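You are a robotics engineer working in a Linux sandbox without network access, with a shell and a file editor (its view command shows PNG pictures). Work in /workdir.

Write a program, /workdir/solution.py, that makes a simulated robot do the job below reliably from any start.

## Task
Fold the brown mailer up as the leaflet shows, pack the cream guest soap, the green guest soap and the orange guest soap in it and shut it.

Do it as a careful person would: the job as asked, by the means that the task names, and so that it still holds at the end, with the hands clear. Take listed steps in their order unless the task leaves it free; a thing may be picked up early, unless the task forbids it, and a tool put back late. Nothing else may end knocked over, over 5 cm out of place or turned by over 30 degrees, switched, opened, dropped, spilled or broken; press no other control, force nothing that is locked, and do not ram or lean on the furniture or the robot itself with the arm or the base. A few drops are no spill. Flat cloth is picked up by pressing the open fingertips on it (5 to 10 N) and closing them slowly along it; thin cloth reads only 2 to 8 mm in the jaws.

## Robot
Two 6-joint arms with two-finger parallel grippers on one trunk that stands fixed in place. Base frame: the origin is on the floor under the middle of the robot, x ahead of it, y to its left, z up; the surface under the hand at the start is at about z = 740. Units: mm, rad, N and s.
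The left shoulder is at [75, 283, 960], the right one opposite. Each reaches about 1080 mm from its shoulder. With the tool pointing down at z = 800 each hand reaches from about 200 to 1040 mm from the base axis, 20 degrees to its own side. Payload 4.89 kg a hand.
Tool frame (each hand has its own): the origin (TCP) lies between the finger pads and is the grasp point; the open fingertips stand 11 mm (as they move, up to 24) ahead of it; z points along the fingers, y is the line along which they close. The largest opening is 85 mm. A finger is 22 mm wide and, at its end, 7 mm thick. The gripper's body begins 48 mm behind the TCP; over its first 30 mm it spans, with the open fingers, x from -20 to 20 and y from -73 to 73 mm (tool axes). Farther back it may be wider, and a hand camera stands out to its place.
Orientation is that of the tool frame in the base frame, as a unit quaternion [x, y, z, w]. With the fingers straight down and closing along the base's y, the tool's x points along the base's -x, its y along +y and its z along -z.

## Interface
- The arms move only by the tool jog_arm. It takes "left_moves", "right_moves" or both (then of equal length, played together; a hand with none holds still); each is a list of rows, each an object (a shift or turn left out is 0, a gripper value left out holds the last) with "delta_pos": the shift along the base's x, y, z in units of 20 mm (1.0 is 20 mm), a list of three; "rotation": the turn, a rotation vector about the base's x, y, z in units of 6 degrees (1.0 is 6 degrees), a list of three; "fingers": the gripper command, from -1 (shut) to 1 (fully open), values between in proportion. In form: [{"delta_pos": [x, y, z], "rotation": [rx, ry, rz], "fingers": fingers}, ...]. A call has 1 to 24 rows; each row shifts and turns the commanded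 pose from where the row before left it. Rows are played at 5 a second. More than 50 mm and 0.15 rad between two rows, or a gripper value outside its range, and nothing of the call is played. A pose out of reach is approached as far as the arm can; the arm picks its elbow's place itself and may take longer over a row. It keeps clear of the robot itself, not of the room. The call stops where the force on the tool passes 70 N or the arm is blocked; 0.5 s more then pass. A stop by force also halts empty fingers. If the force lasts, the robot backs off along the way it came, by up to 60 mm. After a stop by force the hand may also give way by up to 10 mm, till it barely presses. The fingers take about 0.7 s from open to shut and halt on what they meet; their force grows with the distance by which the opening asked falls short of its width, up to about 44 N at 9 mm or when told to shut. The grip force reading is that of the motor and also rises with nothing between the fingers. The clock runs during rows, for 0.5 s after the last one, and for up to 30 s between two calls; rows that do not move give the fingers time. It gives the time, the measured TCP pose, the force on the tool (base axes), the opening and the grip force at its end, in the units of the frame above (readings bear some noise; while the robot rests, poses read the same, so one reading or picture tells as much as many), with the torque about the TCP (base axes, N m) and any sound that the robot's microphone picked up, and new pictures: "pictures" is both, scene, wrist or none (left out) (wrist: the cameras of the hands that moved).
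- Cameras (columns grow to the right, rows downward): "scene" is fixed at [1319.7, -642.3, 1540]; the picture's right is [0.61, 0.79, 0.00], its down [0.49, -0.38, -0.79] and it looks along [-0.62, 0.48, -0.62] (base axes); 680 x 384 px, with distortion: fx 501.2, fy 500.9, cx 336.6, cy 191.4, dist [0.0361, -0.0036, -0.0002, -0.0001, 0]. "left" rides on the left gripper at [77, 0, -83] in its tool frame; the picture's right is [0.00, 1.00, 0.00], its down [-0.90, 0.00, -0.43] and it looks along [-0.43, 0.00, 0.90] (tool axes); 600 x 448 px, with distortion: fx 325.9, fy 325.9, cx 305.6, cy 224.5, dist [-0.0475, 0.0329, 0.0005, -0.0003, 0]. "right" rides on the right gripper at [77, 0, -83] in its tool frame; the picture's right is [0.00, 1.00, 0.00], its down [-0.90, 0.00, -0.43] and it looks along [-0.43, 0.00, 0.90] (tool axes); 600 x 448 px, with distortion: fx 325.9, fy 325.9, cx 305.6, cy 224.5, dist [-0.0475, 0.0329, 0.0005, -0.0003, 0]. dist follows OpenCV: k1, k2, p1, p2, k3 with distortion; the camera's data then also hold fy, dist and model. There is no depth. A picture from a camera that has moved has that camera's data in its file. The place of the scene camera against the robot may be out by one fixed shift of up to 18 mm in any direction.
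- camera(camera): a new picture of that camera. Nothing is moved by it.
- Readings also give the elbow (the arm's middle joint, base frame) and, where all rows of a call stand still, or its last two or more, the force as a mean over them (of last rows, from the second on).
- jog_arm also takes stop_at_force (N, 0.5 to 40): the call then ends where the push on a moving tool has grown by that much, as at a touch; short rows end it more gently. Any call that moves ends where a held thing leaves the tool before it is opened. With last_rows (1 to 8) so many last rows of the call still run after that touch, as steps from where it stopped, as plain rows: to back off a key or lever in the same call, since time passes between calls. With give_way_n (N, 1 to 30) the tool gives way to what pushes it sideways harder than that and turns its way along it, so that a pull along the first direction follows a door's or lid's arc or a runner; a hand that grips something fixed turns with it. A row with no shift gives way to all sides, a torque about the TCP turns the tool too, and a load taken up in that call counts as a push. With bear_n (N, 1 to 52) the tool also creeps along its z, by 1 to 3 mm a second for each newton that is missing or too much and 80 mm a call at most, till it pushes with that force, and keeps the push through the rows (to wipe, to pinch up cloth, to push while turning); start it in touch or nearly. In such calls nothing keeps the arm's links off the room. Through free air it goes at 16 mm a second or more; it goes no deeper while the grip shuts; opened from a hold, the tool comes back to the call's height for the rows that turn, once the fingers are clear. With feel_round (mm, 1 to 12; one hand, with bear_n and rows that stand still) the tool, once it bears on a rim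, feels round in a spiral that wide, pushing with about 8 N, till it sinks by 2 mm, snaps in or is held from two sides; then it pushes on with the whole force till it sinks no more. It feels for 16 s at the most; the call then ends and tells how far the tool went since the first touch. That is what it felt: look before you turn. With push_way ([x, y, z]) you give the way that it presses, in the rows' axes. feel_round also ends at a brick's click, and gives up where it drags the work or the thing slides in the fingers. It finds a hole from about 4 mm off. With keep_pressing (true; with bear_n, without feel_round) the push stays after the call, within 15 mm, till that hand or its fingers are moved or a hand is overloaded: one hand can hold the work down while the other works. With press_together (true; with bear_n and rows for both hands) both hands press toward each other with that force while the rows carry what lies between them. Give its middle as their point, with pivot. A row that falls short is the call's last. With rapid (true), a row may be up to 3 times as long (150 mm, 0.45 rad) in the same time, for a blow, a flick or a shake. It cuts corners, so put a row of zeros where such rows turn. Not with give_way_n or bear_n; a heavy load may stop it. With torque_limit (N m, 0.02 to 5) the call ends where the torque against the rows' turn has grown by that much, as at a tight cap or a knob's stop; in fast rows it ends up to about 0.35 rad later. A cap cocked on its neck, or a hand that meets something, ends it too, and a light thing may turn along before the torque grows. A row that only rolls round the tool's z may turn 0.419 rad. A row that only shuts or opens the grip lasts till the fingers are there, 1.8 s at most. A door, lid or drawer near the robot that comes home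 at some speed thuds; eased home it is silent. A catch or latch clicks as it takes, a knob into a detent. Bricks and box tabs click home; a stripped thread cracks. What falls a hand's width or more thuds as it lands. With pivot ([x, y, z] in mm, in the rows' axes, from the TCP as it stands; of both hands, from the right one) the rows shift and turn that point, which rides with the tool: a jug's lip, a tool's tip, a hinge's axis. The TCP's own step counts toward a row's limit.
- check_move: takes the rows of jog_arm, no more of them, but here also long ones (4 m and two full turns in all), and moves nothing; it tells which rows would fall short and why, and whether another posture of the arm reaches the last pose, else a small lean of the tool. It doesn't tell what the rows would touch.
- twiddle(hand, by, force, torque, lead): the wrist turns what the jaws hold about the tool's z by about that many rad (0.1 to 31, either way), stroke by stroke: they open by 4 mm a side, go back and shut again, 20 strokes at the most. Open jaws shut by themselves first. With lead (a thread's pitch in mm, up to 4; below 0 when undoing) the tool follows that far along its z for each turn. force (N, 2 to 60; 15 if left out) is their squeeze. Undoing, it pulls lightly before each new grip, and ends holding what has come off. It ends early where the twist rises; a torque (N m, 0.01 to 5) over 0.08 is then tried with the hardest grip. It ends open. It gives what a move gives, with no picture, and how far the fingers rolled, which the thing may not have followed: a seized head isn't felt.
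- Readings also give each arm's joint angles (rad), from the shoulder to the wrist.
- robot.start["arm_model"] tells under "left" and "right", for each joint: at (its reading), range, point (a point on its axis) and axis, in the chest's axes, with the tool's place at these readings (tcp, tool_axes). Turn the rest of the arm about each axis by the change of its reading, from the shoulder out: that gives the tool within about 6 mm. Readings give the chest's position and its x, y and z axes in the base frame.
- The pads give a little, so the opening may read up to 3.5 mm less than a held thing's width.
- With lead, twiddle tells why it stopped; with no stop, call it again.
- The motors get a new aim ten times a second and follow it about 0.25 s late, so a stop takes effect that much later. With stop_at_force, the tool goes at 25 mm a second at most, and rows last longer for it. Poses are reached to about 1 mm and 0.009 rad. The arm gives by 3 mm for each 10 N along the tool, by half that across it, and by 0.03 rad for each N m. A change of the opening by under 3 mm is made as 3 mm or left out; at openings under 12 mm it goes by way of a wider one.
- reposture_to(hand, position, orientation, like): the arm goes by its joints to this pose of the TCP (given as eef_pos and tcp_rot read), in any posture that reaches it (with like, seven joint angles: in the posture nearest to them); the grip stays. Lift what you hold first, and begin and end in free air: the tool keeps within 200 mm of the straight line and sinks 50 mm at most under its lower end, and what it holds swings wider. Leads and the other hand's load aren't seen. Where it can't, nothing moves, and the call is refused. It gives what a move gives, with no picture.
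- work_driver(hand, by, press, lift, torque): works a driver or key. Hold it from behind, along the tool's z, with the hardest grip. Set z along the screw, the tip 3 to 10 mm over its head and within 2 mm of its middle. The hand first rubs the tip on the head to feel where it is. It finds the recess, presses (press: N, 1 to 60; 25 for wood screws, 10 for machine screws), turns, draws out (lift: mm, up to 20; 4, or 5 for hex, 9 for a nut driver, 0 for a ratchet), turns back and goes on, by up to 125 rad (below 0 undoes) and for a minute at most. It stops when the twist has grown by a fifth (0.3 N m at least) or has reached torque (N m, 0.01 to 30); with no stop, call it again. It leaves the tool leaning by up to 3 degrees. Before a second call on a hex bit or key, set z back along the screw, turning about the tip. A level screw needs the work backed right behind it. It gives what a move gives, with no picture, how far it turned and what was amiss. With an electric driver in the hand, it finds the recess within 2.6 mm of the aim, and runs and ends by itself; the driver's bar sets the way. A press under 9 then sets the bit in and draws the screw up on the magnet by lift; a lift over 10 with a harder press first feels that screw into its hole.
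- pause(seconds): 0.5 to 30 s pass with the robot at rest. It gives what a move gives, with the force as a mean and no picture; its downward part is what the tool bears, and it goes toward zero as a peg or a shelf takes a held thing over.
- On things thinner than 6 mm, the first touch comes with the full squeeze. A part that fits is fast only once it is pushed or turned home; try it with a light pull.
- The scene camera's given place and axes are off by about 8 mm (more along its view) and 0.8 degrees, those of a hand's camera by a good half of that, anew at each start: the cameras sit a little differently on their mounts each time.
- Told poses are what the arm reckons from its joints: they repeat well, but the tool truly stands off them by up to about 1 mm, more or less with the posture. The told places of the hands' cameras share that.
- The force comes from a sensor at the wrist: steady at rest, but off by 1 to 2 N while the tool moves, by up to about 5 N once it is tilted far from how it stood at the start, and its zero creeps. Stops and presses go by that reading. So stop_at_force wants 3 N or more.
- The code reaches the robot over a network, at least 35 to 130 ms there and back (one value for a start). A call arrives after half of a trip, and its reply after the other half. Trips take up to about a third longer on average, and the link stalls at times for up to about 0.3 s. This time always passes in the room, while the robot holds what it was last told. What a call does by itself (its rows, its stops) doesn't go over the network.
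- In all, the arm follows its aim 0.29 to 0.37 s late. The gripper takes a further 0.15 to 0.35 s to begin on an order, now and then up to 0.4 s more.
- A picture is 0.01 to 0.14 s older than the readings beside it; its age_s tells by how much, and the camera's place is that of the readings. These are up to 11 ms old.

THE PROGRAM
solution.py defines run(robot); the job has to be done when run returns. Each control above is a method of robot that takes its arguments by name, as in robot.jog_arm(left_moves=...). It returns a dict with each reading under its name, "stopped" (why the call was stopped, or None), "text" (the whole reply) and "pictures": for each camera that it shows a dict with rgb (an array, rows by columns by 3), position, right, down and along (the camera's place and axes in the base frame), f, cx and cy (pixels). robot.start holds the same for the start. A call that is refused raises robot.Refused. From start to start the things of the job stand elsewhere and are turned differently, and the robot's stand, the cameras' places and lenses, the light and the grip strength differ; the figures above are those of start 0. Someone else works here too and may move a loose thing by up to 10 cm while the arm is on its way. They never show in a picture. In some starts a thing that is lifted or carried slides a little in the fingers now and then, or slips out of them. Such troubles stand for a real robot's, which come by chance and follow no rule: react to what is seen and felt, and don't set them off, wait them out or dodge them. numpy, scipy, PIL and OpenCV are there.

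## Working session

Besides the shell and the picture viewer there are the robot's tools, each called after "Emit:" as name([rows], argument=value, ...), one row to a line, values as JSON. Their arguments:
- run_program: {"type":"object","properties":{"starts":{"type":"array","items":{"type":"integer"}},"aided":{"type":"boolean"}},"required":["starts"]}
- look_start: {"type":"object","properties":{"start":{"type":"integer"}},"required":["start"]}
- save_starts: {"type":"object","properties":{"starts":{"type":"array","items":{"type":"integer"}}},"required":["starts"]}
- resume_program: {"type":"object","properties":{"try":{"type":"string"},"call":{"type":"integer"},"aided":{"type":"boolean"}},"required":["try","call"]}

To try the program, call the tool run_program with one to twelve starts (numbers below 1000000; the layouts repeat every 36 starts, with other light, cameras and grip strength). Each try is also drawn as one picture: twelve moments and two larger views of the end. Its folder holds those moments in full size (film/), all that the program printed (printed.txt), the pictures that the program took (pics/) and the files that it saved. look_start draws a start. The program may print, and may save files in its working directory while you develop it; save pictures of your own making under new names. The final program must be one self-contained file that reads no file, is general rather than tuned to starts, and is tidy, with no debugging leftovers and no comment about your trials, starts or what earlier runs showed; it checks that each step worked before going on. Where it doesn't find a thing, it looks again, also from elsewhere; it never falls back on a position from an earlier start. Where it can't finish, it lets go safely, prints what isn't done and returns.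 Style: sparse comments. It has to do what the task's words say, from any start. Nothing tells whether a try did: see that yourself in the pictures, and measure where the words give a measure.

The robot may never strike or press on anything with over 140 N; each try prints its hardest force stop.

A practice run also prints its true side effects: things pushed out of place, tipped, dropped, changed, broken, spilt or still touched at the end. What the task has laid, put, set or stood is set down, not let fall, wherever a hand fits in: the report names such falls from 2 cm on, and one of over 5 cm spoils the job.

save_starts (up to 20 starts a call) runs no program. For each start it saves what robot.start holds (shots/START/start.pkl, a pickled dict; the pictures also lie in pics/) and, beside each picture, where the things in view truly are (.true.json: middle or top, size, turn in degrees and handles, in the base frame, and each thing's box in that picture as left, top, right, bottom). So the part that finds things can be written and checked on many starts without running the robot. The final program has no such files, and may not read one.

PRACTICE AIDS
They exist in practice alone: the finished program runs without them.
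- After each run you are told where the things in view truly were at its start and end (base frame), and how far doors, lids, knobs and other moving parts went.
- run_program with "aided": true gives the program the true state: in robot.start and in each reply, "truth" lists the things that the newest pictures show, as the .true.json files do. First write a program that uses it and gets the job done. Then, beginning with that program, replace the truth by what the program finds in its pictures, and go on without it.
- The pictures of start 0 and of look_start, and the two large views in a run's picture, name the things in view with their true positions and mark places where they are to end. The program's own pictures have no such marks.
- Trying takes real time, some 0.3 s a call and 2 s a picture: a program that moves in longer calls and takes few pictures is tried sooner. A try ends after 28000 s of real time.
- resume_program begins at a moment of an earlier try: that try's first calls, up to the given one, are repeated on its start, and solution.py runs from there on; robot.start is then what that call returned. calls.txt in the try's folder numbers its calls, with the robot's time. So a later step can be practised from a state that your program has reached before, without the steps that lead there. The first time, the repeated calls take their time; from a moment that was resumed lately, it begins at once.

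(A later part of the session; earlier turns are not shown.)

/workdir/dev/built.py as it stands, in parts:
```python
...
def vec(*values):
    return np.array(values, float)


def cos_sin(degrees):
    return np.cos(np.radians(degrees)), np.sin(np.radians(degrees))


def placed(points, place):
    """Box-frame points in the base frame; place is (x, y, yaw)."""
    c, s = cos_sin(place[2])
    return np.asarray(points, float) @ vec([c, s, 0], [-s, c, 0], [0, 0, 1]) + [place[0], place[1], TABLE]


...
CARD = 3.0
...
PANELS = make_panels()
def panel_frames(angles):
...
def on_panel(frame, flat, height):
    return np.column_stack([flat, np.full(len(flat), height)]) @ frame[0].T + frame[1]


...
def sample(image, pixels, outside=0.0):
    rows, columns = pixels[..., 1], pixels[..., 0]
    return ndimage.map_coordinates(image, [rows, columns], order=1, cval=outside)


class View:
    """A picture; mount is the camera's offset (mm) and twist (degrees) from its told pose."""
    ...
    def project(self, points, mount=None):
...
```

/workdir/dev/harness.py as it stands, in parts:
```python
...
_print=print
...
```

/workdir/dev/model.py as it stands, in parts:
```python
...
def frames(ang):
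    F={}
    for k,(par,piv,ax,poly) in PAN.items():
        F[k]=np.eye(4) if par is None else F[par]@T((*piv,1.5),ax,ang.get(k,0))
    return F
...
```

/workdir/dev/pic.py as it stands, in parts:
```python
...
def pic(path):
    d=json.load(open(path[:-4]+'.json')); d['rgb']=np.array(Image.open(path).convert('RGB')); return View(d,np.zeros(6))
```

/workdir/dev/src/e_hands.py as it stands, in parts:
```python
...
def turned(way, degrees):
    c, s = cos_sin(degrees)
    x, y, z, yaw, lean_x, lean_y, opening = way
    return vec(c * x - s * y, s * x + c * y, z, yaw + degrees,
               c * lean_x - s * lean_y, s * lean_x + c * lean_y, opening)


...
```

```bash
cd /workdir; cat dev/src/a_head.py dev/src/b_model.py dev/src/c_view.py
```

```text
"""Fold the mailer, pack the three soaps and shut it.

Box frame: origin on the table under the middle of the mailer's floor, x toward its front wall, y to the left.
A waypoint is (x, y, z of the fingertips, yaw, lean toward x, lean toward y, opening) in mm and degrees;
at yaw 0 the jaws close along y and the camera rides on the -x side.
Hand moves are written for the left side of the box and mirrored for the right.
"""
import re
from contextlib import suppress

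import cv2
import numpy as np
from scipy import ndimage
from scipy.optimize import least_squares
from scipy.spatial import cKDTree
from scipy.spatial.transform import Rotation

LEFT, RIGHT = 1, -1
NAME = {LEFT: 'left', RIGHT: 'right'}
TABLE = 740.0


class Trouble(Exception):
    """The job cannot go on."""


def vec(*values):
    return np.array(values, float)


def cos_sin(degrees):
    return np.cos(np.radians(degrees)), np.sin(np.radians(degrees))


def placed(points, place):
    """Box-frame points in the base frame; place is (x, y, yaw)."""
    c, s = cos_sin(place[2])
    return np.asarray(points, float) @ vec([c, s, 0], [-s, c, 0], [0, 0, 1]) + [place[0], place[1], TABLE]


# ---------------------------------------------------------------- the mailer

CARD = 3.0


def make_panels():
    """name: (parent, point on the crease, folding axis, outline as it lies flat)"""
    def across(half):
        return half + [(x, -y) for x, y in half[::-1]]

    def along(half):
        return half + [(-x, y) for x, y in half[::-1]]

    ear = [(59.5, 95), (108, 95), (106, 120), (92, 146.5), (59.5, 146.5)]
    wing = [(-113, 87), (-116, 95), (-122, 105), (-133, 116), (-146, 124), (-160, 131), (-198, 131), (-212, 87)]
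    panels = {
        'floor': (None, None, None, across([(-56.5, 98), (56.5, 98)])),
        'front': ('floor', (56.5, 0), (0, -1, 0), across([(56.5, 95), (108, 95)])),
        'back': ('floor', (-56.5, 0), (0, 1, 0), across([(-109.5, 95), (-56.5, 95)])),
        'lid': ('back', (-109.5, 0), (0, 1, 0), across([(-218.5, 87), (-109.5, 87)])),
        'flap': ('lid', (-218.5, 0), (0, 1, 0), across([(-265, 64), (-260, 76), (-247, 82), (-218.5, 82)])),
    }
    sides = [
        ('front ear', 'front', 95, ear),
        ('back ear', 'back', 95, [(-x, y) for x, y in ear]),
        ('wing', 'lid', 87, wing),
        ('outer wall', 'floor', 98, along([(58, 98), (58, 151)])),
        ('wall top', 'outer wall', 151, along([(55, 151), (55, 158)])),
        ('inner wall', 'wall top', 158, along([(53.5, 158), (51.5, 209)])),
    ]
    for side, word in NAME.items():
        for name, parent, crease, outline in sides:
            panels[f'{word} {name}'] = (parent if parent in panels else f'{word} {parent}', (0, side * crease),
                                        (side, 0, 0), [(x, side * y) for x, y in outline])
    return panels


PANELS = make_panels()


def panel_frames(angles):
    frames = {}
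    for name, (parent, crease, axis, _) in PANELS.items():
        if parent is None:
            frames[name] = np.eye(3), np.zeros(3)
            continue
        turn = cv2.Rodrigues(np.radians(angles.get(name, 0.0)) * vec(*axis))[0]
        pivot = vec(*crease, CARD / 2)
        rotation, shift = frames[parent]
        frames[name] = rotation @ turn, rotation @ (pivot - turn @ pivot) + shift
    return frames


def on_panel(frame, flat, height):
    return np.column_stack([flat, np.full(len(flat), height)]) @ frame[0].T + frame[1]


def rim(outline, spacing):
    """Points along an outline, clear of its corners, and the direction at each."""
    corners = np.array(outline, float)
    points, directions = [], []
    for a, b in zip(corners, np.roll(corners, -1, 0)):
        length = np.linalg.norm(b - a)
        count = max(int(length / spacing), 1)
        points += [a + (b - a) * (i + 0.5) / count for i in range(count)]
        directions += [(b - a) / length] * count
    return np.array(points), np.array(directions)


RIMS = {name: rim(panel[3], 6) for name, panel in PANELS.items()}


# ---------------------------------------------------------------- pictures

def sample(image, pixels, outside=0.0):
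    rows, columns = pixels[..., 1], pixels[..., 0]
    return ndimage.map_coordinates(image, [rows, columns], order=1, cval=outside)


class View:
    """A picture; mount is the camera's offset (mm) and twist (degrees) from its told pose."""

    def __init__(self, picture, mount):
        self.data, self.mount = picture, mount
        self.position = vec(*picture['position'])
        self.axes = vec(picture['right'], picture['down'], picture['along'])
        self.rgb = cv2.GaussianBlur(np.asarray(picture['rgb'], np.float32), (0, 0), 0.7)
        light = self.rgb.sum(2)
        self.brown = (self.rgb[..., 0] - self.rgb[..., 2]) / (light + 20)
        self.grey = np.log(light / 3 + 20)
        bright = light > 0.16 * np.percentile(light, 90)
        self.table = np.percentile(self.brown[bright], 25)
        self.lit = (bright | (self.brown > self.table + 0.08)).astype(np.float32)
        self.detail = np.abs(self.grey - cv2.GaussianBlur(self.grey, (0, 0), 1.4))

    def project(self, points, mount=None):
        mount = self.mount if mount is None else mount
        twist = cv2.Rodrigues(np.radians(mount[3:]))[0]
        local = ((points - self.position) @ self.axes.T - mount[:3]) @ twist
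        x, y = (np.clip(local[..., i] / np.maximum(local[..., 2], 1.0), -1.6, 1.6) for i in (0, 1))
        k1, k2, p1, p2, k3 = self.data['dist']
        r = x * x + y * y
        gain = 1 + r * (k1 + r * (k2 + r * k3))
        u = x * gain + 2 * p1 * x * y + p2 * (r + 2 * x * x)
        v = y * gain + 2 * p2 * x * y + p1 * (r + 2 * y * y)
        return np.stack([self.data['f'] * u + self.data['cx'], self.data['fy'] * v + self.data['cy']], -1)

    def from_above(self, image, xs, ys, height=0.0, outside=0.0):
        x, y = np.meshgrid(xs, ys, indexing='ij')
        return sample(image, self.project(np.stack([x, y, np.full_like(x, TABLE + height)], -1)), outside)


def outline_matches(view, place, angles, reach):
    """Pairs points of the mailer's outline with card-to-table edges found within reach pixels of them."""
    frames = panel_frames(angles)
    cover = np.zeros(view.brown.shape, np.uint8)
    found = []
    for name, panel in PANELS.items():
        def seen(flat, height):
            return view.project(placed(on_panel(frames[name], flat, height), place))
        corners = np.vstack([seen(panel[3], 0), seen(panel[3], CARD)])
        cv2.fillConvexPoly(cover, cv2.convexHull((corners * 16).astype(np.int32)), 1, shift=4)
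        if name in ('floor', 'back'):
            continue
        flat, direction = RIMS[name]
        low, high = seen(flat, 0), seen(flat, CARD)
        normal = (seen(flat + direction, 0) - low) @ vec([0, 1], [-1, 0])
        normal /= np.linalg.norm(normal, axis=1, keepdims=True) + 1e-9
        normal *= np.sign(((low + high - 2 * corners.mean(0)) * normal).sum(1))[:, None]
        upper = ((high - low) * normal).sum(1) > 0
        found.append((name, np.column_stack([flat, upper * CARD]), np.where(upper[:, None], high, low), normal))
    cover = cover.astype(np.float32)
    steps = np.arange(-reach - 3, reach + 3.1, 0.5)
    matches = []
    for name, flat, pixels, normal in found:
        free = sum(sample(cover, pixels + d * normal, 1.0) for d in (2, 4, 6)) < 0.5
        line = pixels[:, None] + steps[:, None] * normal[:, None]
        drop = -ndimage.gaussian_filter1d(sample(view.brown, line), 2.0, axis=1, order=1) * 5
        drop *= ndimage.minimum_filter1d(sample(view.lit, line), 13, axis=1)
        best = drop[:, 6:-6].argmax(1) + 6
        good = free & (drop[np.arange(len(best)), best] > 0.03)
        rise = ndimage.gaussian_filter1d(sample(view.rgb[..., 2], line), 2.0, axis=1, order=1)
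        best = np.where(np.abs(np.arange(len(steps)) - best[:, None] - 1) <= 4, rise, 0)[:, 1:-1].argmax(1) + 1
        before, peak, after = (rise[np.arange(len(best)), best + i] for i in (-1, 0, 1))
        good &= (peak > 1) & (peak >= before) & (peak >= after)
        offset = steps[best] + 0.25 * (after - before) / (2 * peak - before - after + 1e-9)
        edge = pixels + offset[:, None] * normal
        if good.any():
            matches.append((name, flat[good], edge[good], normal[good]))
    return matches


def fit_mailer(views, place, angles, loose=(), calibrate=False, known=False):
    """Refines the mailer's place, the loose angles and, to calibrate, the camera mount shared by the views.

    Gives the place, the angles and the outline points (box frame) that lie on edges in the pictures.
    """
    start = vec(*place, *[angles.get(name, 0.0) for name in loose], *(views[0].mount if calibrate else ()))
    spread = vec(*vec(30, 30, 8) * (0.002 if known else 1), *[12] * len(loose), *[3, 3, 3, 0.4, 0.4, 0.4] * calibrate)

    def state(x):
        return x[:3], {**angles, **dict(zip(loose, x[3:]))}, x[-6:] if calibrate else None

    def misses(x):
        here, bent, mount = state(x)
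        frames = panel_frames(bent)
        points, errors = [np.zeros((0, 3))], [np.zeros(0)]
        for view, matches in zip(views, matched):
            if matches:
                points.append(np.vstack([flat @ frames[name][0].T + frames[name][1] for name, flat, _, _ in matches]))
                edges, normals = (np.vstack([match[i] for match in matches]) for i in (2, 3))
                errors.append(((view.project(placed(points[-1], here), mount) - edges) * normals).sum(1))
        return np.vstack(points), np.concatenate(errors)

    x, limits = start, (start - 7 * spread, start + 7 * spread)
    for reach in (16, 10, 5, 3):
        matched = [outline_matches(view, *state(x)[:2], reach) for view in views]
        x = least_squares(lambda x: np.concatenate([misses(x)[1], (x - start) / spread]), x, bounds=limits,
                          loss='cauchy', f_scale=reach / 4, x_scale=spread, ftol=1e-5).x
        if calibrate:
            views[0].mount[:] = x[-6:]
    points, errors = misses(x)
    return *state(x)[:2], points[np.abs(errors) < 1.5]


def edge_angle(view, place, angles, name):
    """The angle at which an upright panel's top edge lies on the dashes of the fluting; 0 if none show."""
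    crease, axis, outline = PANELS[name][1:]
    flat = rim(outline, 0.7)[0]
    flat = flat[np.abs((flat - crease) @ [axis[1], axis[0]]) > 8]
    ripples = {0: 0.075}
    for angle in range(-29, 110, 3):
        frame = panel_frames({**angles, name: angle})[name]
        heights = on_panel(frame, flat, 0)[:, 2]
        top = flat[heights > heights.max() - 14]
        lines = sample(view.grey, view.project(placed([on_panel(frame, top, h) for h in (0, CARD / 2, CARD)], place)))
        ripples[angle] = np.median(np.abs(lines - ndimage.gaussian_filter1d(lines, 4, axis=1)), 1).max()
    return max(ripples, key=ripples.get)
```

```bash
cd /workdir; sed -n 1,345p dev/src/h_job.py
```

```text
# ---------------------------------------------------------------- the job

class Job:
    def __init__(self, robot):
        self.hands = Hands(robot)
        self.angles = {}
        self.room = None
        self.last_seen = {}
        self.sides = {LEFT: 'flat', RIGHT: 'flat'}
        self.clicks_before = {}
        self.lid_tried = False

    @property
    def place(self):
        return self.hands.place

    # ---- looking

    def view_from(self, side, way):
        self.hands.travel(side, way)
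        return self.hands.view(side)

    def search(self, view, angles):
        return search_mailer(view, self.place[:2], 144, self.place[2] + np.arange(-48, 49, 8), angles)[1]

    def refit(self, views, loose=(), calibrate=False, least=40):
        """Updates the mailer's place and angles from the views, allowing for its having been moved."""
        def best(fits):
            return max(fits, key=lambda fit: len(fit[2]))

        start = best(fit_mailer(views, start, self.angles)
                     for start in (self.place, self.search(views[0], self.angles)))[0]
        guesses = [self.angles] + [{**self.angles, name: self.angles.get(name, 0) + change}
                                   for name in loose[:not calibrate] for change in (-7, 7)]
        place, angles, points = best(fit_mailer(views, start, guess, loose, calibrate) for guess in guesses)
        if len(points) < least:
            return False
        self.hands.place, self.angles = place, angles
        return True

    def look(self, side, loose=(), ways=(ABOVE, BEHIND), calibrate=False):
        for aside in (None, 0, 120, -80):
            if aside is not None:
                self.hands.place = self.search(self.view_from(side, (-140, aside, 400, 0, 0, 0, 85)), self.angles)
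            views = [self.view_from(side, way) for way in ways]
            if self.refit(views, loose, calibrate, 250 if calibrate else 40):
                return views
        raise Trouble('the mailer is not to be seen')

    def inspect(self, loose=()):
        views = self.look(RIGHT, loose)
        self.hands.park(RIGHT)
        return views

    def stands(self, view, name, least):
        """Whether a small panel is seen to be folded by at least that angle."""
        self.angles[name] = edge_angle(view, self.place, self.angles, name)
        return self.angles[name] >= least

    def card_reach(self, view, direction):
        """How far from the middle of the box the card hides the table in a direction."""
        distances = np.arange(60 + 40 * abs(cos_sin(direction)[1]), 230, 2)
        lines = [[turned(vec(d, aside, 0, 0, 0, 0, 0), direction)[:3] for aside in range(-30, 31, 10)]
                 for d in distances]
        card = np.median(sample(view.brown, view.project(placed(lines, self.place))), 1) > view.table + 0.08
        return distances[np.argmin([*card[:-1], False])]

    def find_mailer(self):
        hands = self.hands
        pictures = hands.robot.start['pictures']
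        views = [View(pictures['right'], hands.mounts[RIGHT]), View(pictures['scene'], np.zeros(6))]
        hands.go(left=[raised(hands.here(LEFT), 400)], right=[raised(hands.here(RIGHT), 400)])
        for spot in (None, None, (520, -150), (520, 100), (650, -350)):
            view = views.pop(0) if views else self.view_from(RIGHT, vec(*spot, 400, 0, 0, 0, 85))
            score, place = search_mailer(view, (780, -120), 300, np.arange(-40, 41, 10), {})
            if score > 1.0:
                hands.place = fit_mailer([view], place, {})[0]
                return
        raise Trouble('the mailer is not to be seen')

    def survey(self):
        hands = self.hands
        self.find_mailer()
        hands.go(left=[(-330, 380, 400, 0, 0, 0, 0)])
        self.look(RIGHT, ways=ROUND, calibrate=True)
        for back in (330, 400):
            hands.go(left=[(-back, 380, 400, 0, 0, 0, 0)], right=[(-back, 20, 400, 0, 0, 0, 0)], settle=1)
            views = [hands.view(side) for side in (RIGHT, LEFT)]
            self.refit(views[:1])
            fit_mailer(views[1:], self.place, {}, calibrate=True, known=True)
            edge, things = survey_table(views, self.place)
            if edge is not None:
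                self.room = Room(edge, things, self.place)
                self.last_seen = dict.fromkeys(SOAPS, self.room.tray)
                return True
        raise Trouble('the edge of the table is not to be seen')

    # ---- moving the mailer

    def pinch(self, side, ways):
        """Shuts the fingers on the last waypoint; tells whether they hold card."""
        self.hands.go(**{NAME[side]: ways}, settle=4)
        return 1.2 < self.hands.width(side) < 6

    def drag(self, grip, places):
        hands = self.hands
        hands.go(right=[in_box(in_base(grip, place), self.place) for place in places], settle=1)
        hands.place = places[-1]
        hands.go(right=[opened(grip, 44)], settle=3)
        hands.go(right=[raised(opened(grip, 44), 120)])

    def make_room(self, poses, shape):
        """Slides the mailer by its front wall to where the arms can take the poses."""
        grip = vec(57, 28, 34, 90, 0, 0, 0)
        goal = self.room.best_place(self.place, poses, shape)
        if goal is not self.place:
            self.hands.travel(RIGHT, opened(grip, 44))
            if self.pinch(RIGHT, [opened(grip, 20), grip]):
                self.drag(grip, self.room.route(self.place, goal, shape))
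            else:
                self.hands.go(right=[opened(grip, 44)], settle=2)
            self.inspect()
        return self.room.best_place(self.place, poses, shape) is self.place

    # ---- folding

    def lift_panel(self, side, finger, crease, length, beyond=()):
        """Lifts a short panel by friction on its edge, then gets under it and follows it up.

        finger(distance, z) gives the waypoint at a distance from the middle of the box.
        """
        def arc(angle, inside=1.5):
            c, s = cos_sin(angle)
            if angle > 90:
                return finger(crease + (length - 8) * c + 1.5 * s, 1.5 + (length - 8) * s)
            return finger(crease + (length - inside) * c + 1.5 * s, np.clip((length + 1.5) * s - 8, 1, length - 8))

        def go(ways, **options):
            self.hands.go(**{NAME[side]: ways}, **options)

        def push():
            return (self.hands.force(side) - rest) @ (finger(1, 0) - finger(0, 0))[:3]

        def meet_edge(inside, force):
            """Slides slowly along the table into the edge; gives how far inside it to aim for that force."""
            go([finger(edge + 8, 4)], step=15)
            go([finger(edge + 8, -1), finger(edge - inside, -1)], step=1.5, settle=1)
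            return np.clip(inside + (force - push()) / 2.8, 0, 14)

        edge, inside = crease + length, 5.5
        go([finger(edge + 10, 10)], settle=1)
        rest = self.hands.force(side)
        for force in (20, 24, 28):
            inside = meet_edge(inside, force)
            go([finger(*(length - inside - 0.02 * a) * vec(*cos_sin(a)) + [crease, -(a == 0)])
                for a in (0, 0, 5, 10, 15, 20, 25, 30, 34)], step=15, settle=5)
            lifted = push() > 5
            go([finger(edge + 10, 30)], step=15)
            if lifted:
                break
        inside = meet_edge(inside, 18)
        if push() > 7:
            outward = in_base(finger(1, 0), self.place) - in_base(finger(0, 0), self.place)
            felt = (self.hands.measured(side) - in_base(finger(edge, 0), self.place)) @ outward
            self.hands.place, inside = self.place + felt * outward[:3], inside + felt
        go([arc(angle, inside) for angle in (0, 12, 20, 30, 45, 60, 75, 90, *beyond)], step=12)
        if beyond:
            self.hands.wait(4)
        go([arc(angle) for angle in (90, 70, 45)] + [finger(edge + 2, 30), finger(edge + 6, 80)])

    def hold(self, side, way, force, push=(0, 0), height=240.0):
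        way = mirrored(way, side)
        self.hands.travel(side, shifted(way, 10 * np.sign(way[4]), z=100), height)
        self.hands.hold(side, way, force, push)

    def let_go(self, side):
        here = self.hands.here(side)
        self.hands.go(**{NAME[side]: [shifted(here, z=40), shifted(here, *np.radians(here[4:6]) * 90, 120)]})
        self.hands.park(side)

    def pinch_flap(self, y):
        back = self.angles.get('back', 0)
        grip = pinching_flap(back, 90 - back, y)
        self.hands.travel(RIGHT, shifted(opened(grip, 60), -12), grip[2] + 60)
        return self.pinch(RIGHT, [shifted(opened(grip, 40), -6), opened(grip, 20), grip])

    def bring_blank(self):
        """Turns up the flap as a handle and draws the blank to where both arms reach it well."""
        hands = self.hands

        def finger(distance, z):
            return fingertip(distance, z, 180, -40, 0)

        hands.go(right=[(-275, 40, 290, 0, 0, 0, 0), finger(275, 170)])
        hands.travel(LEFT, shifted(ON_LID, y=60, z=120), 120)
        self.refit([hands.view(RIGHT)])
        self.hold(LEFT, ON_LID, 45, (-9, 0), 120)
        self.refit([hands.view(RIGHT)])
        hands.travel(RIGHT, finger(275, 70), 70)
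        self.lift_panel(RIGHT, finger, 218.5, 46.5)
        held = self.pinch_flap(35)
        hands.go(left=[raised(ON_LID, 10), shifted(ON_LID, 35, 45, 45)], step=20)
        self.let_go(LEFT)
        if held:
            places = self.room.route(self.place, self.room.flat_place(self.place), FLAT_SHAPE)
            self.drag(pinching_flap(0, 90, 35), places)
            self.angles['flap'] = 54
        hands.park(RIGHT)
        if held:
            self.look(LEFT, ['flap'], ROUND, calibrate=True)
        return held

    def raise_back_wall(self):
        """Pulling the flap along an arc keeps the lid straight, so that the wall's crease is the one to give."""
        hands = self.hands
        self.hold(LEFT, BEFORE_BACK, 45, (4, 0))
        held = self.pinch_flap(15)
        if held:
            arc = [(0, 70), (10, 55), (20, 40), (30, 35), (45, 30), (60, 25), (75, 20), (90, 15), (100, 15), (114, 10)]
            hands.go(right=[pinching_flap(back, flap, 15, 164) for back, flap in arc
                            if back >= self.angles.get('back', 0)], step=25)
            hands.wait(6)
            hands.go(right=[pinching_flap(back, 15, 15) for back in (100, 85, 70, 64)])
            self.angles.update(back=56, flap=25)
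        hands.go(right=[opened(hands.here(RIGHT), 44)], settle=3)
        hands.go(right=[raised(hands.here(RIGHT), 240)])
        self.let_go(LEFT)
        self.inspect(['back', 'lid', 'flap'])
        return held and self.angles['back'] > 40

    def overfold(self, direction, y, lean, first):
        def way(angle):
            return on_long_wall(angle, direction, y, lean * np.clip((135 - angle) / 35, 0, 1))

        self.hands.go(right=[way(angle) for angle in (first, 105, 120, 130, 140, 155)], step=10)
        self.hands.wait(8)
        self.hands.go(right=[way(angle) for angle in (140, 130, 120, 105, first)], step=15)

    def raise_front_wall(self):
        hands = self.hands

        def finger(distance, z):
            return fingertip(distance, z, 0, 24, 0)

        hands.travel(RIGHT, shifted(finger(118, 130), y=-64))
        self.hold(LEFT, BEHIND_FRONT, 45, (9, 0))
        hands.go(right=[finger(118, 70)])
        self.lift_panel(RIGHT, finger, 56.5, 51.5)
        hands.go(right=[finger(110, 30)])
        self.overfold(0, 24, 0, 75)
        hands.go(right=[finger(85, 70), shifted(finger(85, 130), y=-64)])
        self.let_go(LEFT)
        self.angles['front'] = 88
        self.inspect(['back', 'lid', 'flap', 'front'])
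        return self.angles['front'] > 76

    def square_back_wall(self):
        hands = self.hands
        hands.travel(RIGHT, vec(-220, 55, 20, 0, -10, 0, 0), 260)
        self.hold(LEFT, ON_SIDE, 45)
        hands.go(right=[(-100, 55, 20, 0, -10, 0, 0)], step=20)
        self.overfold(180, 55, 10, 92)
        hands.go(right=[(-130, 55, 40, 0, -10, 0, 0), (-150, 20, 270, 0, 0, 0, 0)])
        self.let_go(LEFT)
        self.angles['back'] = 88
        self.inspect(['back', 'front'])
        return self.angles['back'] > 78

    def fold_ears(self, side):
        hands = self.hands
        self.hold(-side, ON_FLOOR, 45)
        ears = {f'{NAME[side]} {name}': ways for name, ways in EARS.items()}
        for name, ways in ears.items():
            if self.angles.get(name, 0) >= 70:
                continue
            hands.travel(side, mirrored(backed(ways[0], 55), side), 80)
            hands.move(side, ways[:1])
            hands.move(side, ways[1:], step=15)
            hands.wait(7)
            hands.move(side, [*ways[-2:-5:-1], shifted(ways[-4], y=14), shifted(ways[-4], 10, 50, 70)], step=20)
            self.angles[name] = 88
        hands.park(side)
        self.let_go(-side)
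        view = self.inspect(['back', 'front'])[0]
        return all([self.stands(view, name, 70) for name in ears])

    def move_jaws(self, side, *ways, **options):
        self.hands.move(side, [jaws(*way) for way in ways], **options)

    def raise_side(self, side):
        """The inner wall is turned up as a handle, and the outer wall is drawn up by it."""
        hands = self.hands

        def finger(distance, z):
            return mirrored(fingertip(distance, z, 90, 0, -90), side)

        if self.sides[-side] == 'flat':
            # Pressing the ears down draws the long walls square, which leaves room for the wall top.
            self.press_wall(side, ON_EARS)
            hands.move(side, [shifted(ON_EARS, 10, 20, 60)])
        hands.travel(side, finger(218, 70), 120)
        self.lift_panel(side, finger, 158, 50, [110])
        self.move_jaws(side, (140, 205, 80), (140, 205, 22))
        closing = (143, 180, 24), (148, 168, 26), (158, 158, 28)
        if not self.pinch(side, [mirrored(jaws(*way), side) for way in closing]):
            self.move_jaws(side, (140, 205, 28), (140, 205, 120))
            return False
        arc = [vec(98, 28) + 60 * vec(*cos_sin(angle)) for angle in (15, 30, 45, 60, 75, 92)]
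        self.move_jaws(side, *[(y, y, z) for y, z in arc], step=12)
        hands.wait(6)
        self.move_jaws(side, (80, 130, 82), settle=3)
        self.move_jaws(side, (95, 145, 125))
        return True

    def crease_top(self, side):
        """Pushes the raised side over, presses just inside the wall top's crease and opens the jaws astride it."""
        self.move_jaws(side, (185, 185, 125), (185, 185, 68))
        self.move_jaws(side, (125, 125, 68), (104, 104, 67), step=15)
        self.move_jaws(side, (96, 96, 64), (92, 92, 58), (92, 92, 42), step=4, settle=1)
        self.hands.wait(6)
        self.move_jaws(side, (92, 92, 60))
        self.move_jaws(side, (84, 104, 60), (78, 120, 60), (75, 135, 60), settle=2)
        self.move_jaws(side, (75, 135, 52, 12), (62, 102, 49, 12), step=6)

    def catch_side(self, side):
        """Gets astride a side that has sprung open again."""
        self.hands.travel(side, mirrored(jaws(103, 172, 100, 25), side), 100)
        self.move_jaws(side, (100, 169, 50, 25), (80, 125, 51, 25), (68, 102, 47, 25), step=8)

    def roll_side(self, side):
        """Rolls the inner wall over the ears, squeezes it flat and draws it down till its tabs click."""
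        hands = self.hands
        clicks = hands.clicks
        self.move_jaws(side, (60, 102, 40), step=6, settle=2)
        self.move_jaws(side, (65, 100, 29), step=4, settle=2)
        self.move_jaws(side, (76, 100, 20), (76, 100, 13), step=4, settle=2)
        self.move_jaws(side, (94.5, 94.5, 13), step=4, settle=4)
        if hands.width(side) > 11:
            self.move_jaws(side, (94.5, 94.5, 19), step=3, settle=2)
        flat = hands.width(side) < 11
        for depth in (14, 19, 22):
            if flat and hands.clicks == clicks:
                self.move_jaws(side, (94.5, 94.5, hands.measured(side)[2] - TABLE - depth), step=2, settle=3)
        z = hands.measured(side)[2] - TABLE
        # A wall that springs back would jam against a finger that rises close to it.
```

```bash
cd /workdir; sed -n 345,680p dev/src/h_job.py
```

```text
        # A wall that springs back would jam against a finger that rises close to it.
        inner = 75 if hands.clicks > clicks else 42
        self.move_jaws(side, (94.5, 94.5, z), (inner, 114, z + 3), settle=3)
        self.move_jaws(side, (inner, 114, 110), (130, 170, 130))

    def press_wall(self, side, way):
        self.hands.travel(side, mirrored(shifted(way, 10, 20, 60), side), 120)
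        self.hands.move(side, [shifted(way, z=8)])
        self.hands.move(side, [shifted(way, z=-16)], step=4, settle=1)

    def see_side(self, side):
        """Whether a side lies flat, has sprung open or stands rolled."""
        views = self.inspect()
        reach = self.card_reach(views[0], 90 * side)
        state = 'rolled' if reach < 132 else 'open' if reach < 185 else 'flat'
        self.take_side_as(side, state)
        self.refit(views, ['back', 'front'])
        return state

    def take_side_as(self, side, state):
        angles = {'rolled': (89.5, 80, 99), 'open': (50, 50, 55), 'flat': (0, 0, 0)}[state]
        self.angles.update(zip((f'{NAME[side]} {name}' for name in ('outer wall', 'wall top', 'inner wall')), angles))

    def fold_side(self, side):
        hands = self.hands
        state, clicks = self.sides[side] or self.see_side(side), self.clicks_before.setdefault(side, hands.clicks)
        self.sides[side] = None
        if hands.clicks == clicks:
            self.hold(-side, ON_FLOOR, 32)
            if state == 'rolled':
                self.press_wall(side, UPRIGHT_ON_WALL)
                hands.wait(3)
                hands.move(side, [shifted(UPRIGHT_ON_WALL, 10, 20, 60)])
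            elif state == 'open':
                self.catch_side(side)
                self.roll_side(side)
            elif self.raise_side(side):
                self.crease_top(side)
                self.roll_side(side)
            if hands.clicks > clicks:
                self.take_side_as(side, 'rolled')
            hands.park(side)
            self.let_go(-side)
        self.sides[side] = self.see_side(side)
        return self.sides[side] == 'rolled' and hands.clicks > clicks

    # ---- packing

    def in_mailer(self, soap):
        """The soap's place in the box frame, or None if it lies outside."""
        x, y, _, yaw = in_box(vec(*soap[:2], 0, soap[2], 0, 0, 0), self.place)[:4]
        return vec(x, y, (yaw + 90) % 180 - 90) if abs(x) < 56 and abs(y) < 90 else None

    def contents(self, colours):
        """The soaps that are seen in the box."""
        view = self.look(LEFT, ways=[ABOVE])[0]
        found = {colour: find_packed(view, colour, self.place) for colour in colours}
        return {colour: soap for colour, (score, soap) in found.items()
                if score > 0.35 and self.in_mailer(soap) is not None}

    def spot_soap(self, colour):
        """Looks from above where it was last, then all round."""
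        near, tray = self.last_seen[colour], self.room.tray
        for spot in (near, tray, near + [0, -150], near + [0, 150], near + [-150, 0], self.place[:2] + [150, 0]):
            way = vec(max(spot[0] - 20, 400), np.clip(spot[1], self.place[1] - 50, 480), TABLE + 300, 0, 0, 0, 85)
            score, soap = find_soap(self.view_from(LEFT, in_box(within_reach(way), self.place)), colour, spot, 240)
            if score > 0.42 and self.in_mailer(soap) is None:
                return soap
        raise Trouble(f'the {colour} soap is not to be seen')

    def holding_soap(self):
        return 15 < self.hands.aim[LEFT][6] < self.hands.width(LEFT) - 6

    def approach(self, colour, soap, endwise):
        """Gives the grip, or None. The last look is from just above, as the soap may be moved meanwhile."""
        hands = self.hands
        grip = soap_grip(soap, np.degrees(np.arctan2(soap[1] - 420, soap[0] - 60)) - 45, endwise)
        hands.go(left=[in_box(within_reach(backed(grip, 230)), self.place)])
        for _ in range(3):
            hands.arrive(LEFT, [in_box(within_reach(backed(grip, 110)), self.place)])
            score, seen = find_soap(hands.view(LEFT), colour, soap[:2], 130)
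            if score < 0.35:
                break
            moved, soap = np.linalg.norm(seen[:2] - soap[:2]), seen
            self.last_seen[colour], grip = soap[:2], soap_grip(soap, grip[3], endwise)
            if moved < 20:
                return in_box(grip, self.place)
        return None

    def lower(self, way, force):
        """Down to the waypoint or to a touch; gives where the hand is then."""
        with suppress(Blocked):
            self.hands.go(left=[way], step=8, carrying=True, stop_at_force=force)
        return self.hands.here(LEFT)

    def grasp(self, grip, width):
        """Gives the grip as it was taken, or None."""
        hands = self.hands
        hands.go(left=[backed(grip, max(hands.here(LEFT)[2] - 10, 60) / 2 + 20)])
        reached = self.lower(grip, 10)
        if reached[2] > grip[2] + 1:
            reached = backed(reached, 3)
        hands.go(left=[opened(reached, width - 12)], settle=3)
        if abs(hands.width(LEFT) - width) < 5:
            return hands.here(LEFT)
        hands.go(left=[reached, reached, backed(reached, 90)])
        return None

    def release(self):
        hands = self.hands
        way = opened(hands.here(LEFT), hands.width(LEFT) + 8)
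        hands.go(left=[way], settle=3)
        hands.go(left=[backed(way, 30)], step=10)
        hands.go(left=[backed(way, 110)])

    def carry(self, ways):
        return self.hands.go(left=ways, step=25, carrying=True) and self.holding_soap()

    def carry_to_front(self, grip, y, yaw):
        """Low over the table, round the box."""
        ways = [backed(grip, 34)]
        height, pitch = ways[0][2], -grip[4:6] @ cos_sin(grip[3])
        for spot, turn in (((max(grip[0], 135), grip[1]), grip[3]), ((135, y), yaw)):
            ways.append(shifted(turned(vec(0, 0, height, 0, -pitch, 0, grip[6]), turn), *spot))
        return self.carry(ways if grip[0] < 130 else ways[::2])

    def set_down(self):
        self.lower(raised(self.hands.here(LEFT), 8), 6)
        self.release()

    def insert(self, slot, z):
        """Lowers the soap, feeling to both sides if it lands on something; gives how far above z it stays."""
        hands = self.hands
        hands.arrive(LEFT, [hands.here(LEFT)])
        high = self.lower(slot, 8)[2] - z
        for aside in (4, -4, 0):
            if high > 6 and self.holding_soap():
                way = shifted(slot, y=aside)
                self.carry([backed(way, z + high + 6 - slot[2])])
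                high = self.lower(way, 8)[2] - z
        return high

    def stow(self, grip, slot, boxed):
        """Takes the held soap to its slot. If it meets something on the way in, it is set down before the box."""
        hands = self.hands
        extra, pitch = grip[2] - 11, -grip[4:6] @ cos_sin(grip[3])
        slot = vec(*slot[:4], pitch, slot[5], grip[6])
        over = backed(slot, 84 + extra - slot[2])
        before = vec(135, slot[1], 80 + extra, -180, pitch, 0, grip[6])
        if boxed:
            arrived = self.carry([backed(grip, 40), backed(slot, 34 + extra)])
        else:
            arrived = self.carry_to_front(grip, slot[1], -180) and self.carry([before, over])
        if arrived and self.insert(slot, slot[2] + extra) > 14 and self.holding_soap():
            self.carry([over, before])
            self.set_down()
        else:
            self.release()

    def pack(self, colour, slot):
        """A soap that is hemmed in is taken by its ends and moved to the free table first."""
        hands = self.hands
        hemmed, soap = False, self.contents([colour]).get(colour)
        for _ in range(8):
            boxed = soap is not None
            if boxed:
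                x, y, yaw = self.in_mailer(soap)
                if hemmed or abs(x - slot[0]) < 11 and abs(y - slot[1]) < 5 and abs(yaw) < 8:
                    return True
                grip = vec(x, y, 11, yaw - 180, 8, np.clip(-y / 4.3, -12, 12), 56)
                hands.travel(LEFT, backed(grip, 200))
            else:
                grip = self.approach(colour, self.spot_soap(colour), hemmed)
            if grip is not None:
                endwise = grip[6] > 80
                grip = self.grasp(grip, 70 if endwise else 46)
                hemmed = grip is None and not endwise
            if grip is not None:
                if not endwise:
                    self.stow(grip, slot, boxed)
                elif self.carry_to_front(grip, 0, -90):
                    self.set_down()
                else:
                    self.release()
                self.last_seen[colour] = hands.aim[LEFT][:2]
            hands.go(left=[in_box(within_reach(backed(hands.aim[LEFT], TABLE + 250 - hands.aim[LEFT][2])), self.place)])
            soap = self.contents([colour]).get(colour)
        return False

    def pack_between(self, colour):
        others = self.contents([other for other in SOAPS if other != colour])
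        middle = np.mean([self.in_mailer(soap)[1] for soap in others.values()]) if len(others) == 2 else 0
        return self.pack(colour, shifted(SLOTS[2], y=middle))

    # ---- shutting

    def fold_wing(self, side):
        hands = self.hands
        hands.park(LEFT)
        self.press_wall(-side, UPRIGHT_ON_WALL if side == LEFT else ON_WALL)
        hands.travel(side, mirrored(shifted(WING[0], y=50, z=20), side))
        hands.move(side, WING, step=15)
        hands.wait(7)
        hands.move(side, [*WING[-2:-5:-1], shifted(WING[-4], y=30), shifted(WING[-4], 10, 50, 60)], step=20)
        hands.park(side)
        self.let_go(-side)
        name = NAME[side] + ' wing'
        self.angles[name] = 88
        return self.stands(self.inspect(['lid'])[0], name, 75)

    def fold_flap(self, lid, flap):
        """Folds the flap down by its edge and keeps a finger on it while the jaws open over the lid."""
        hands = self.hands
        if lid > 25:
            ways = [shifted(tucking(lid, angle, 46.5, 0, 90, 85), -2, 0, -8) for angle in np.linspace(flap, 112, 8)]
            hands.travel(RIGHT, shifted(ways[0], 12))
            return hands.go(right=ways, step=6)
        first = tucking(lid, flap - 12, 46.5, ahead=1.5)
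        hands.travel(RIGHT, shifted(first, z=15))
        hands.go(right=[first] + [tucking(lid + a, max(f, flap + 5), 46.5, ahead=1.5)
                                  for a, f in ((0, flap + 10), (0, 50), (2, 65), (6, 80))], step=10)
        hands.go(right=[tucking(8, 80, 40, 9, 90)])
        hands.go(right=[tucking(8, 80, 39, 9, 90, opening) for opening in (8, 16, 24, 32, 40, 48, 55)], settle=1)

    def tuck_flap(self, lid):
        """Brings the lid down. Jaws that are forced apart have lost the flap and would wedge the box."""
        for way in TUCK:
            if way[0] > lid + 6:
                self.hands.go(right=[tucking(*way, 90, 55)], step=6)
                if self.hands.width(RIGHT) > 60:
                    self.hands.blocked = RIGHT
                    raise Blocked('the flap has slipped from under the finger')

    def see_lid(self):
        """Whether the lid is shut; if not, how it and the flap stand."""
        self.angles.update(lid=90, flap=89)
        views = self.inspect()
        guesses = [{**self.angles, 'lid': lid, 'flap': flap}
                   for lid, flap in ((0, 28), (10, 50), (30, 50), (50, 46), (55, 65), (75, 95), (90, 85))]
        fits = [fit_mailer(views, start, guess, ['lid', 'flap'])
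                for guess in guesses for start in (self.place, self.search(views[0], guess))]
        self.hands.place, self.angles, _ = max(fits, key=lambda fit: len(fit[2]))
        return self.angles['lid'] > 82 and self.card_reach(views[0], 0) < 85

    def shut_lid(self):
        """One finger holds the flap well under while the other brings the lid down and presses it home."""
        hands = self.hands
        if self.lid_tried and self.see_lid():
            return True
        self.lid_tried = True
        lid, flap = self.angles['lid'] + self.angles['back'] - 90, self.angles['flap']
        self.press_wall(LEFT, ON_WALL)
        if lid > 68 and flap > 80:
            hands.travel(RIGHT, vec(52, 0, 100, 90, 0, 0, 55))
        else:
            self.fold_flap(lid, flap)
            self.tuck_flap(lid)
        hands.go(right=[(52, 0, 70, 90, 0, 0, 55), (52, 0, 50, 90, 0, 0, 55)], step=4, settle=1)
        hands.wait(10)
        hands.go(right=[(52, 0, 150, 90, 0, 0, 55)])
        self.let_go(LEFT)
        return self.see_lid()

    # ---- the whole job

    def withdraw(self):
        """Lets go of whatever is held and takes both hands up, the way they came."""
        hands = self.hands
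        if self.holding_soap():
            with suppress(Blocked):
                self.set_down()
        for side in (hands.blocked, -hands.blocked):
            way = hands.here(side)
            if hands.width(side) > way[6] + 1.5:
                way = opened(way, min(hands.width(side) + 30, 85))
            for _ in range(3):
                try:
                    hands.go(**{NAME[side]: [way, way, backed(way, np.clip(220 - way[2], 0, 150))]}, step=20)
                    break
                except Blocked:
                    way = hands.here(side)

    def attempt(self, step, *arguments):
        blocked = False
        for _ in range(5):
            try:
                if blocked:
                    self.withdraw()
                    self.hands.park(LEFT)
                    self.inspect()
                    blocked = False
                if step(*arguments):
                    return
            except Blocked:
                blocked = True
        raise Trouble('it did not come out right in five attempts')

    def steps(self):
        yield 'finding the mailer', self.survey
        yield 'drawing the blank near', self.bring_blank
        yield 'raising the back wall', self.raise_back_wall
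        yield 'raising the front wall', self.raise_front_wall
        yield 'squaring the back wall', self.square_back_wall
        for side in (RIGHT, LEFT):
            yield f'making room on the {NAME[side]}', self.make_room, side_poses(side), WALLED_SHAPE
            yield f'folding the {NAME[side]} ears in', self.fold_ears, side
            yield f'rolling the {NAME[side]} wall', self.fold_side, side
        yield 'making room for packing', self.make_room, last_poses(), BOX_SHAPE
        yield 'packing the cream soap', self.pack, 'cream', SLOTS[0]
        yield 'packing the green soap', self.pack, 'green', SLOTS[1]
        yield 'packing the orange soap', self.pack_between, 'orange'
        for side in (LEFT, RIGHT):
            yield f'folding the {NAME[side]} wing', self.fold_wing, side
        yield 'shutting the lid', self.shut_lid


def run(robot):
    job = Job(robot)
    steps = list(job.steps())
    for i, (name, *step) in enumerate(steps):
        try:
            job.attempt(*step)
        except (Trouble, robot.Refused) as trouble:
            print(f'Stopped at {name}: {trouble}. Not done: ' + ', '.join(step[0] for step in steps[i:]) + '.')
            with suppress(robot.Refused):
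                job.withdraw()
            return
    print('The mailer is folded, holds the three soaps and is shut.')
```

View /workdir/runs/075_start1009/pics/260_right.png

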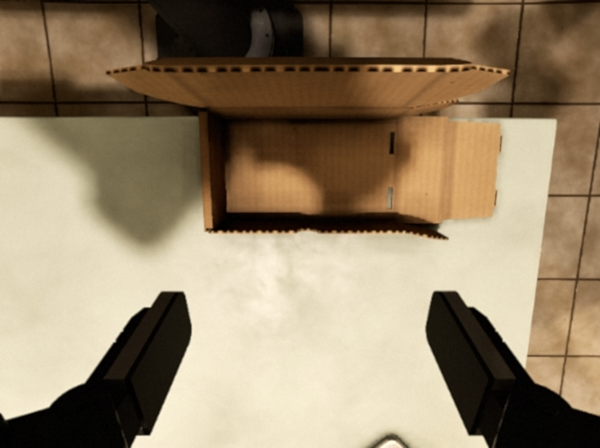

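```bash
cd /workdir; ls dev/data | wc -l; ls dev/data | tail -5; cat dev/pic.py; sed -n 1,200p dev/harness.py; ls /tmp/cand_*; df -h /workdir /tmp | tail -2
```

```text
169
soap1798419360_11766_387.pkl
soap1798419360_11770_750.pkl
soap1798419362_11778_93.pkl
soap1798419378_11786_200.pkl
soap1798419380_11794_866.pkl
exec(open('/workdir/dev/harness.py').read())
from PIL import Image
def pic(path):
    d=json.load(open(path[:-4]+'.json')); d['rgb']=np.array(Image.open(path).convert('RGB')); return View(d,np.zeros(6))
import glob,pickle,time,json,os,sys
for f in sorted(glob.glob('/workdir/dev/src/*.py')): exec(compile(open(f).read(),f,'exec'))
np.set_printoptions(precision=1,suppress=True,linewidth=190)
_print=print
def print(*a,**k):
    _print(*a,**k,file=open('log.txt','a')) if 'robot_link' in sys.argv[0] or os.environ.get('X') is None and os.path.exists('solution.py') and not os.path.exists('dev') else _print(*a,**k)
def tname(n):
    n=n[13:].replace('left','L').replace('right','left').replace('L','right').replace('lid wing','wing').replace('tuck ','')
    return {'front wall':'front','back wall':'back'}.get(n,n)
def short(n): return n.replace('left ','L').replace('right ','R').replace(' wall','').replace('wall ','').replace(' ear','E')
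class Spy:
    """wraps the robot: keeps truth, counts calls"""
    def __init__(s,robot): s.r=robot; s.start=robot.start; s.Refused=robot.Refused; s.ang={}; s.place=None; s.soaps={}; s.others={}; s.n=0; s.note(robot.start); s.t=robot.start.get('time',0)
    def note(s,rep):
        for t in rep.get('truth',None) or []:
            if 'now' in t: s.ang[tname(t['name'])]=t['now']
            elif t['name']=='brown mailer': s.place=vec(*t['centre'][:2],(t['yaw']-90+90)%180-90)
            elif t['name'] in ('mailer leaflet','guest soap tray'):
                p=vec(*t['centre'],t['yaw'],t.get('tilt',0)); o=s.others.get(t['name'])
                if o is None or np.abs(p-o[0]).max()>1.5:
                    if o is not None: print('   MOVED',t['name'],p-o[0],'between',o[1],s.n)
                    s.others[t['name']]=[p,s.n]
                else: o[1]=s.n
            elif t['name'].endswith('soap'): s.soaps[t['name'].split()[0]]=vec(*t['centre'],t['yaw'],t['tilt'])
        s.t=rep.get('time',getattr(s,'t',0))
        st=rep.get('stopped')
        if st and 'left the tool' not in st: print('   STOP',s.n,st[:150])
        for k,v in rep.items():
            if 'out of reach' in k: print('   SHORT',s.n,k[:5],v[:110])
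        return rep
    job=None; verbose=False
    def trace(s,k,kw,rep):
        h=s.job.hands; old=h.reply; h.reply=rep; out=f'{s.n} {k[:3]} t={rep["time"]:.0f}'
        for side in NAME:
            w=in_box(h.measured(side),h.place); f=h.force(side)
            out+=f' {NAME[side][0].upper() if NAME[side]+"_moves" in kw else NAME[side][0]}'+' '.join(f'{v:.0f}' for v in w[:6]).join('[]')+f' w{h.width(side):.1f} F'+' '.join(f'{v:.0f}' for v in f).join('()')
        out+=' '+' '.join(l[:60] for l in rep['text'].splitlines() if 'heard' in l)
        if rep.get('stopped'): out+=' STOP '+rep['stopped'][:90]
        if rep.get('truth'): out+=' | '+' '.join(f'{short(tname(t["name"]))}={t["now"]:.0f}' for t in rep['truth'] if 'now' in t and abs(t['now'])>1.5)+(f' d={s.place-h.place}' if s.place is not None else '')
        h.reply=old; open('trace.txt','a').write(out+'\n')
        if s.verbose: print(out)
    def __getattr__(s,k):
        def f(**kw):
            s.n+=1; rep=s.note(getattr(s.r,k)(**kw))
            if k!='camera' and s.job: s.trace(k,kw,rep)
            return rep
        return f
TAG=f'{time.time():.0f}_{os.getpid()}_{np.random.randint(1000)}'
_find=find_soap; _packed=find_packed; SOAPLOG=[]
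def soaplog(r,view,colour,centre,span,boxed):
    sc,p=r
    if hasattr(Dev,'me'):
        T=Dev.me.spy.soaps.get(colour)
        SOAPLOG.append(dict(view=(view.data,view.mount.copy()),colour=colour,centre=centre,span=span,boxed=boxed,truth=T,all=dict(Dev.me.spy.soaps),place=Dev.me.place.copy(),found=(sc,p))); pickle.dump(SOAPLOG,open(f'/workdir/dev/data/soap{TAG}.pkl','wb'))
        e='' if T is None else f'err {vec(*(p[:2]-T[:2]),(p[2]-T[3]+90)%180-90)} z={T[2]:.0f} tilt={T[4]:.0f}'
        print(f'  {colour} {span} {sc:.2f}',in_box(vec(*p[:2],0,p[2],0,0,0),Dev.me.place)[[0,1,3]],e)
    return r
def find_soap(view,colour,centre,span): return soaplog(_find(view,colour,centre,span),view,colour,centre,span,False)
def find_packed(view,colour,place): return soaplog(_packed(view,colour,place),view,colour,place[:2],70,True)
class Dev(Job):
    use_truth=False; soap_truth=False; store=True
    def __init__(s,robot):
        s.spy=Spy(robot); super().__init__(s.spy); s.spy.job=s; Dev.me=s; s.seen={}; s.log=[]; s.states=[]; print('TAG',TAG)
    def refit(s,views,loose=(),calibrate=False,least=40):
        p0,a0=s.place.copy(),dict(s.angles)
        ok=super().refit(views,loose,calibrate,least)
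        T=s.spy
        if s.store:
            s.log.append(dict(views=[(v.data,v.mount.copy()) for v in views],place0=p0,angles0=a0,loose=loose,cal=calibrate,place=T.place,angles=dict(T.ang),step=getattr(s,'step','')))
            pickle.dump(s.log,open(f'/workdir/dev/data/{TAG}.pkl','wb'))
        if T.place is not None:
            ch=' '.join(f'{short(k)}={v:.0f}' for k,v in T.ang.items() if k not in loose and abs(v-s.seen.get(k,0))>2.5 and not s.seen.update({k:v}))
            print(f'  #{T.n}',ok,'moved',T.place-p0,'err',s.place-T.place,*[f'{short(k)}={T.ang.get(k,0):.0f}({s.angles.get(k,0)-T.ang.get(k,0):+.0f})' for k in loose],'|',ch,views[0].mount if calibrate else '')
            if s.use_truth:
                s.hands.place=T.place.copy(); s.angles.update({k:T.ang.get(k,0) for k in loose}); return True
        else: print(f'  #{T.n}',ok,s.place,*[f'{short(k)}={s.angles.get(k,0):.0f}' for k in loose])
        return ok
    def do(s,name,*a):
        s.step=name+str([x for x in a if isinstance(x,(int,str))]); open('trace.txt','a').write(s.step+'\n'); r=getattr(s,name)(*a); print(f'{s.step} -> {r if not isinstance(r,list) else 0} #{s.spy.n} t={s.spy.t:.0f}'); s.save(); return r
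    def save(s):
        h=s.hands
        s.states.append(dict(t=h.reply['time'],p=vec(*h.reply['left_eef_pos'],*h.reply['right_eef_pos']),n=s.spy.n,aim=dict(h.aim),place=h.place.copy(),mounts={k:v.copy() for k,v in h.mounts.items()},angles=dict(s.angles),room=s.room and s.room.__dict__,ang=dict(s.spy.ang),last=dict(s.last_seen),extra=dict(sides=dict(s.sides),clicks_before=dict(s.clicks_before),clicks=h.clicks)))
        pickle.dump(s.states,open(f'/workdir/dev/states2/{TAG}.pkl','wb'))
    def restore(s,n=None):
        S=[x for f in sorted(glob.glob('/workdir/dev/states2/*.pkl'))[::-1] for x in pickle.load(open(f,'rb')) if n in (None,x['n'])]
        r=s.hands.reply
        if 'left_eef_pos' not in r: r=s.hands.reply=s.spy.r.pause(seconds=0.5); s.spy.n+=1
        p=vec(*r['left_eef_pos'],*r['right_eef_pos']); x=min(S,key=lambda x:round(np.abs(x['p']-p).sum()+abs(x['t']-r['time'])/5)); n=x['n']
        h=s.hands; h.aim,h.place,h.mounts,s.angles,s.extra=x['aim'],x['place'],x['mounts'],x['angles'],x['extra']; s.spy.ang=x['ang']; s.seen=dict(x['ang']); s.last_seen=x.get('last',{}); s.spy.n+=n
        h.clicks=x['extra'].get('clicks',0); s.sides=x['extra'].get('sides',s.sides); s.clicks_before=x['extra'].get('clicks_before',{})
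        if x['room']: s.room=Room.__new__(Room); s.room.__dict__=x['room']
        print('restored',n,np.abs(x['p']-p).max().round(1))
    def attempt(s,step,*a):
        def f(*a):
            try: return s.do(step.__name__,*a)
            except Blocked as e: print('  BLOCKED',step.__name__,f'#{s.spy.n}',str(e)[:100]); raise
        super().attempt(f,*a)
    def flow(s,first=0,last=99):
        try:
            for name,*st in list(s.steps())[first:last]: s.attempt(*st)
            print('DONE'); _print('DONE')
        except Trouble as e: print('TROUBLE',name,e); _print('TROUBLE',name,e)
/dev/vda        252G  8.0G   74G  10% /
/dev/vda        252G  8.0G   74G  10% /ls: cannot access '/tmp/cand_*': No such file or directory
```

```bash
cd /workdir; cat > dev/cardset.py <<'EOF'
exec(open('/workdir/dev/pic.py').read())
out=[]
for f in sorted(glob.glob('dev/data/1*.pkl')):
    try: L=pickle.load(open(f,'rb'))
    except Exception as e: continue
    for e in L:
        if e['place'] is None or not e['step'].startswith(('fold_side','shut_lid','fold_ears','fold_wing')): continue
        if len(e['views'])<2: continue
        out.append(dict(f=f,step=e['step'],view=e['views'][0],view2=e['views'][1],place=e['place'],angles=e['angles']))
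_print(len(out),len({o['f'] for o in out}))
pickle.dump(out,open('/tmp/cardset.pkl','wb'))
EOF
dev/py dev/cardset.py; ls -la /tmp/cardset.pkl; tail -1 /tmp/cand?.log
```

```text
696 87
-rw-r--r-- 1 agent agent 873414122 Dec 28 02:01 /tmp/cardset.pkltail: option used in invalid context -- 1
```

```bash
cd /workdir; cat > dev/cardset2.py <<'EOF'
exec(open('/workdir/dev/pic.py').read())
S=pickle.load(open('/tmp/cardset.pkl','rb')); out=[]
S.append(dict(f='1009',step='fold_side[-1]',view=(pic('runs/075_start1009/pics/260_right.png').data,np.zeros(6)),place=vec(369,236,0),angles={'right outer wall':89.5,'right wall top':80,'right inner wall':99,'front':88,'back':88,'right front ear':88,'right back ear':88}))
for e in S:
    v=View(*e['view']); frames=panel_frames(e['angles']); cover=np.zeros(v.brown.shape,np.uint8)
    for name,panel in PANELS.items():
        c=np.vstack([v.project(placed(on_panel(frames[name],panel[3],h),e['place'])) for h in (0,CARD)])
        cv2.fillConvexPoly(cover,cv2.convexHull((c*16).astype(np.int32)),1,shift=4)
    sd=ndimage.distance_transform_edt(cover)-ndimage.distance_transform_edt(1-cover)
    white=np.percentile(v.rgb[(v.lit>0)&(v.brown<v.table+.03)],75,axis=0)
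    for direction in (0,90,-90):
        ds=np.arange(60+40*abs(cos_sin(direction)[1]),230,2)
        lines=[[turned(vec(d,a,0,0,0,0,0),direction)[:3] for a in range(-30,31,10)] for d in ds]
        px=v.project(placed(lines,e['place']))
        out.append(dict(f=e['f'],step=e['step'],dir=direction,ds=ds,rgb=np.dstack([sample(v.rgb[...,i],px) for i in range(3)]),sd=sample(sd,px),white=white,table=v.table,angles=e['angles'],place=e['place']))
pickle.dump(out,open('/tmp/cardset2.pkl','wb')); _print(len(out))
EOF
timeout 550 dev/py dev/cardset2.py; rm /tmp/cardset.pkl; for i in 0 1; do tail -n1 /tmp/cand$i.log; done
```

```text
2091
280 1798423349.0652952
241 1798423344.0172026
```

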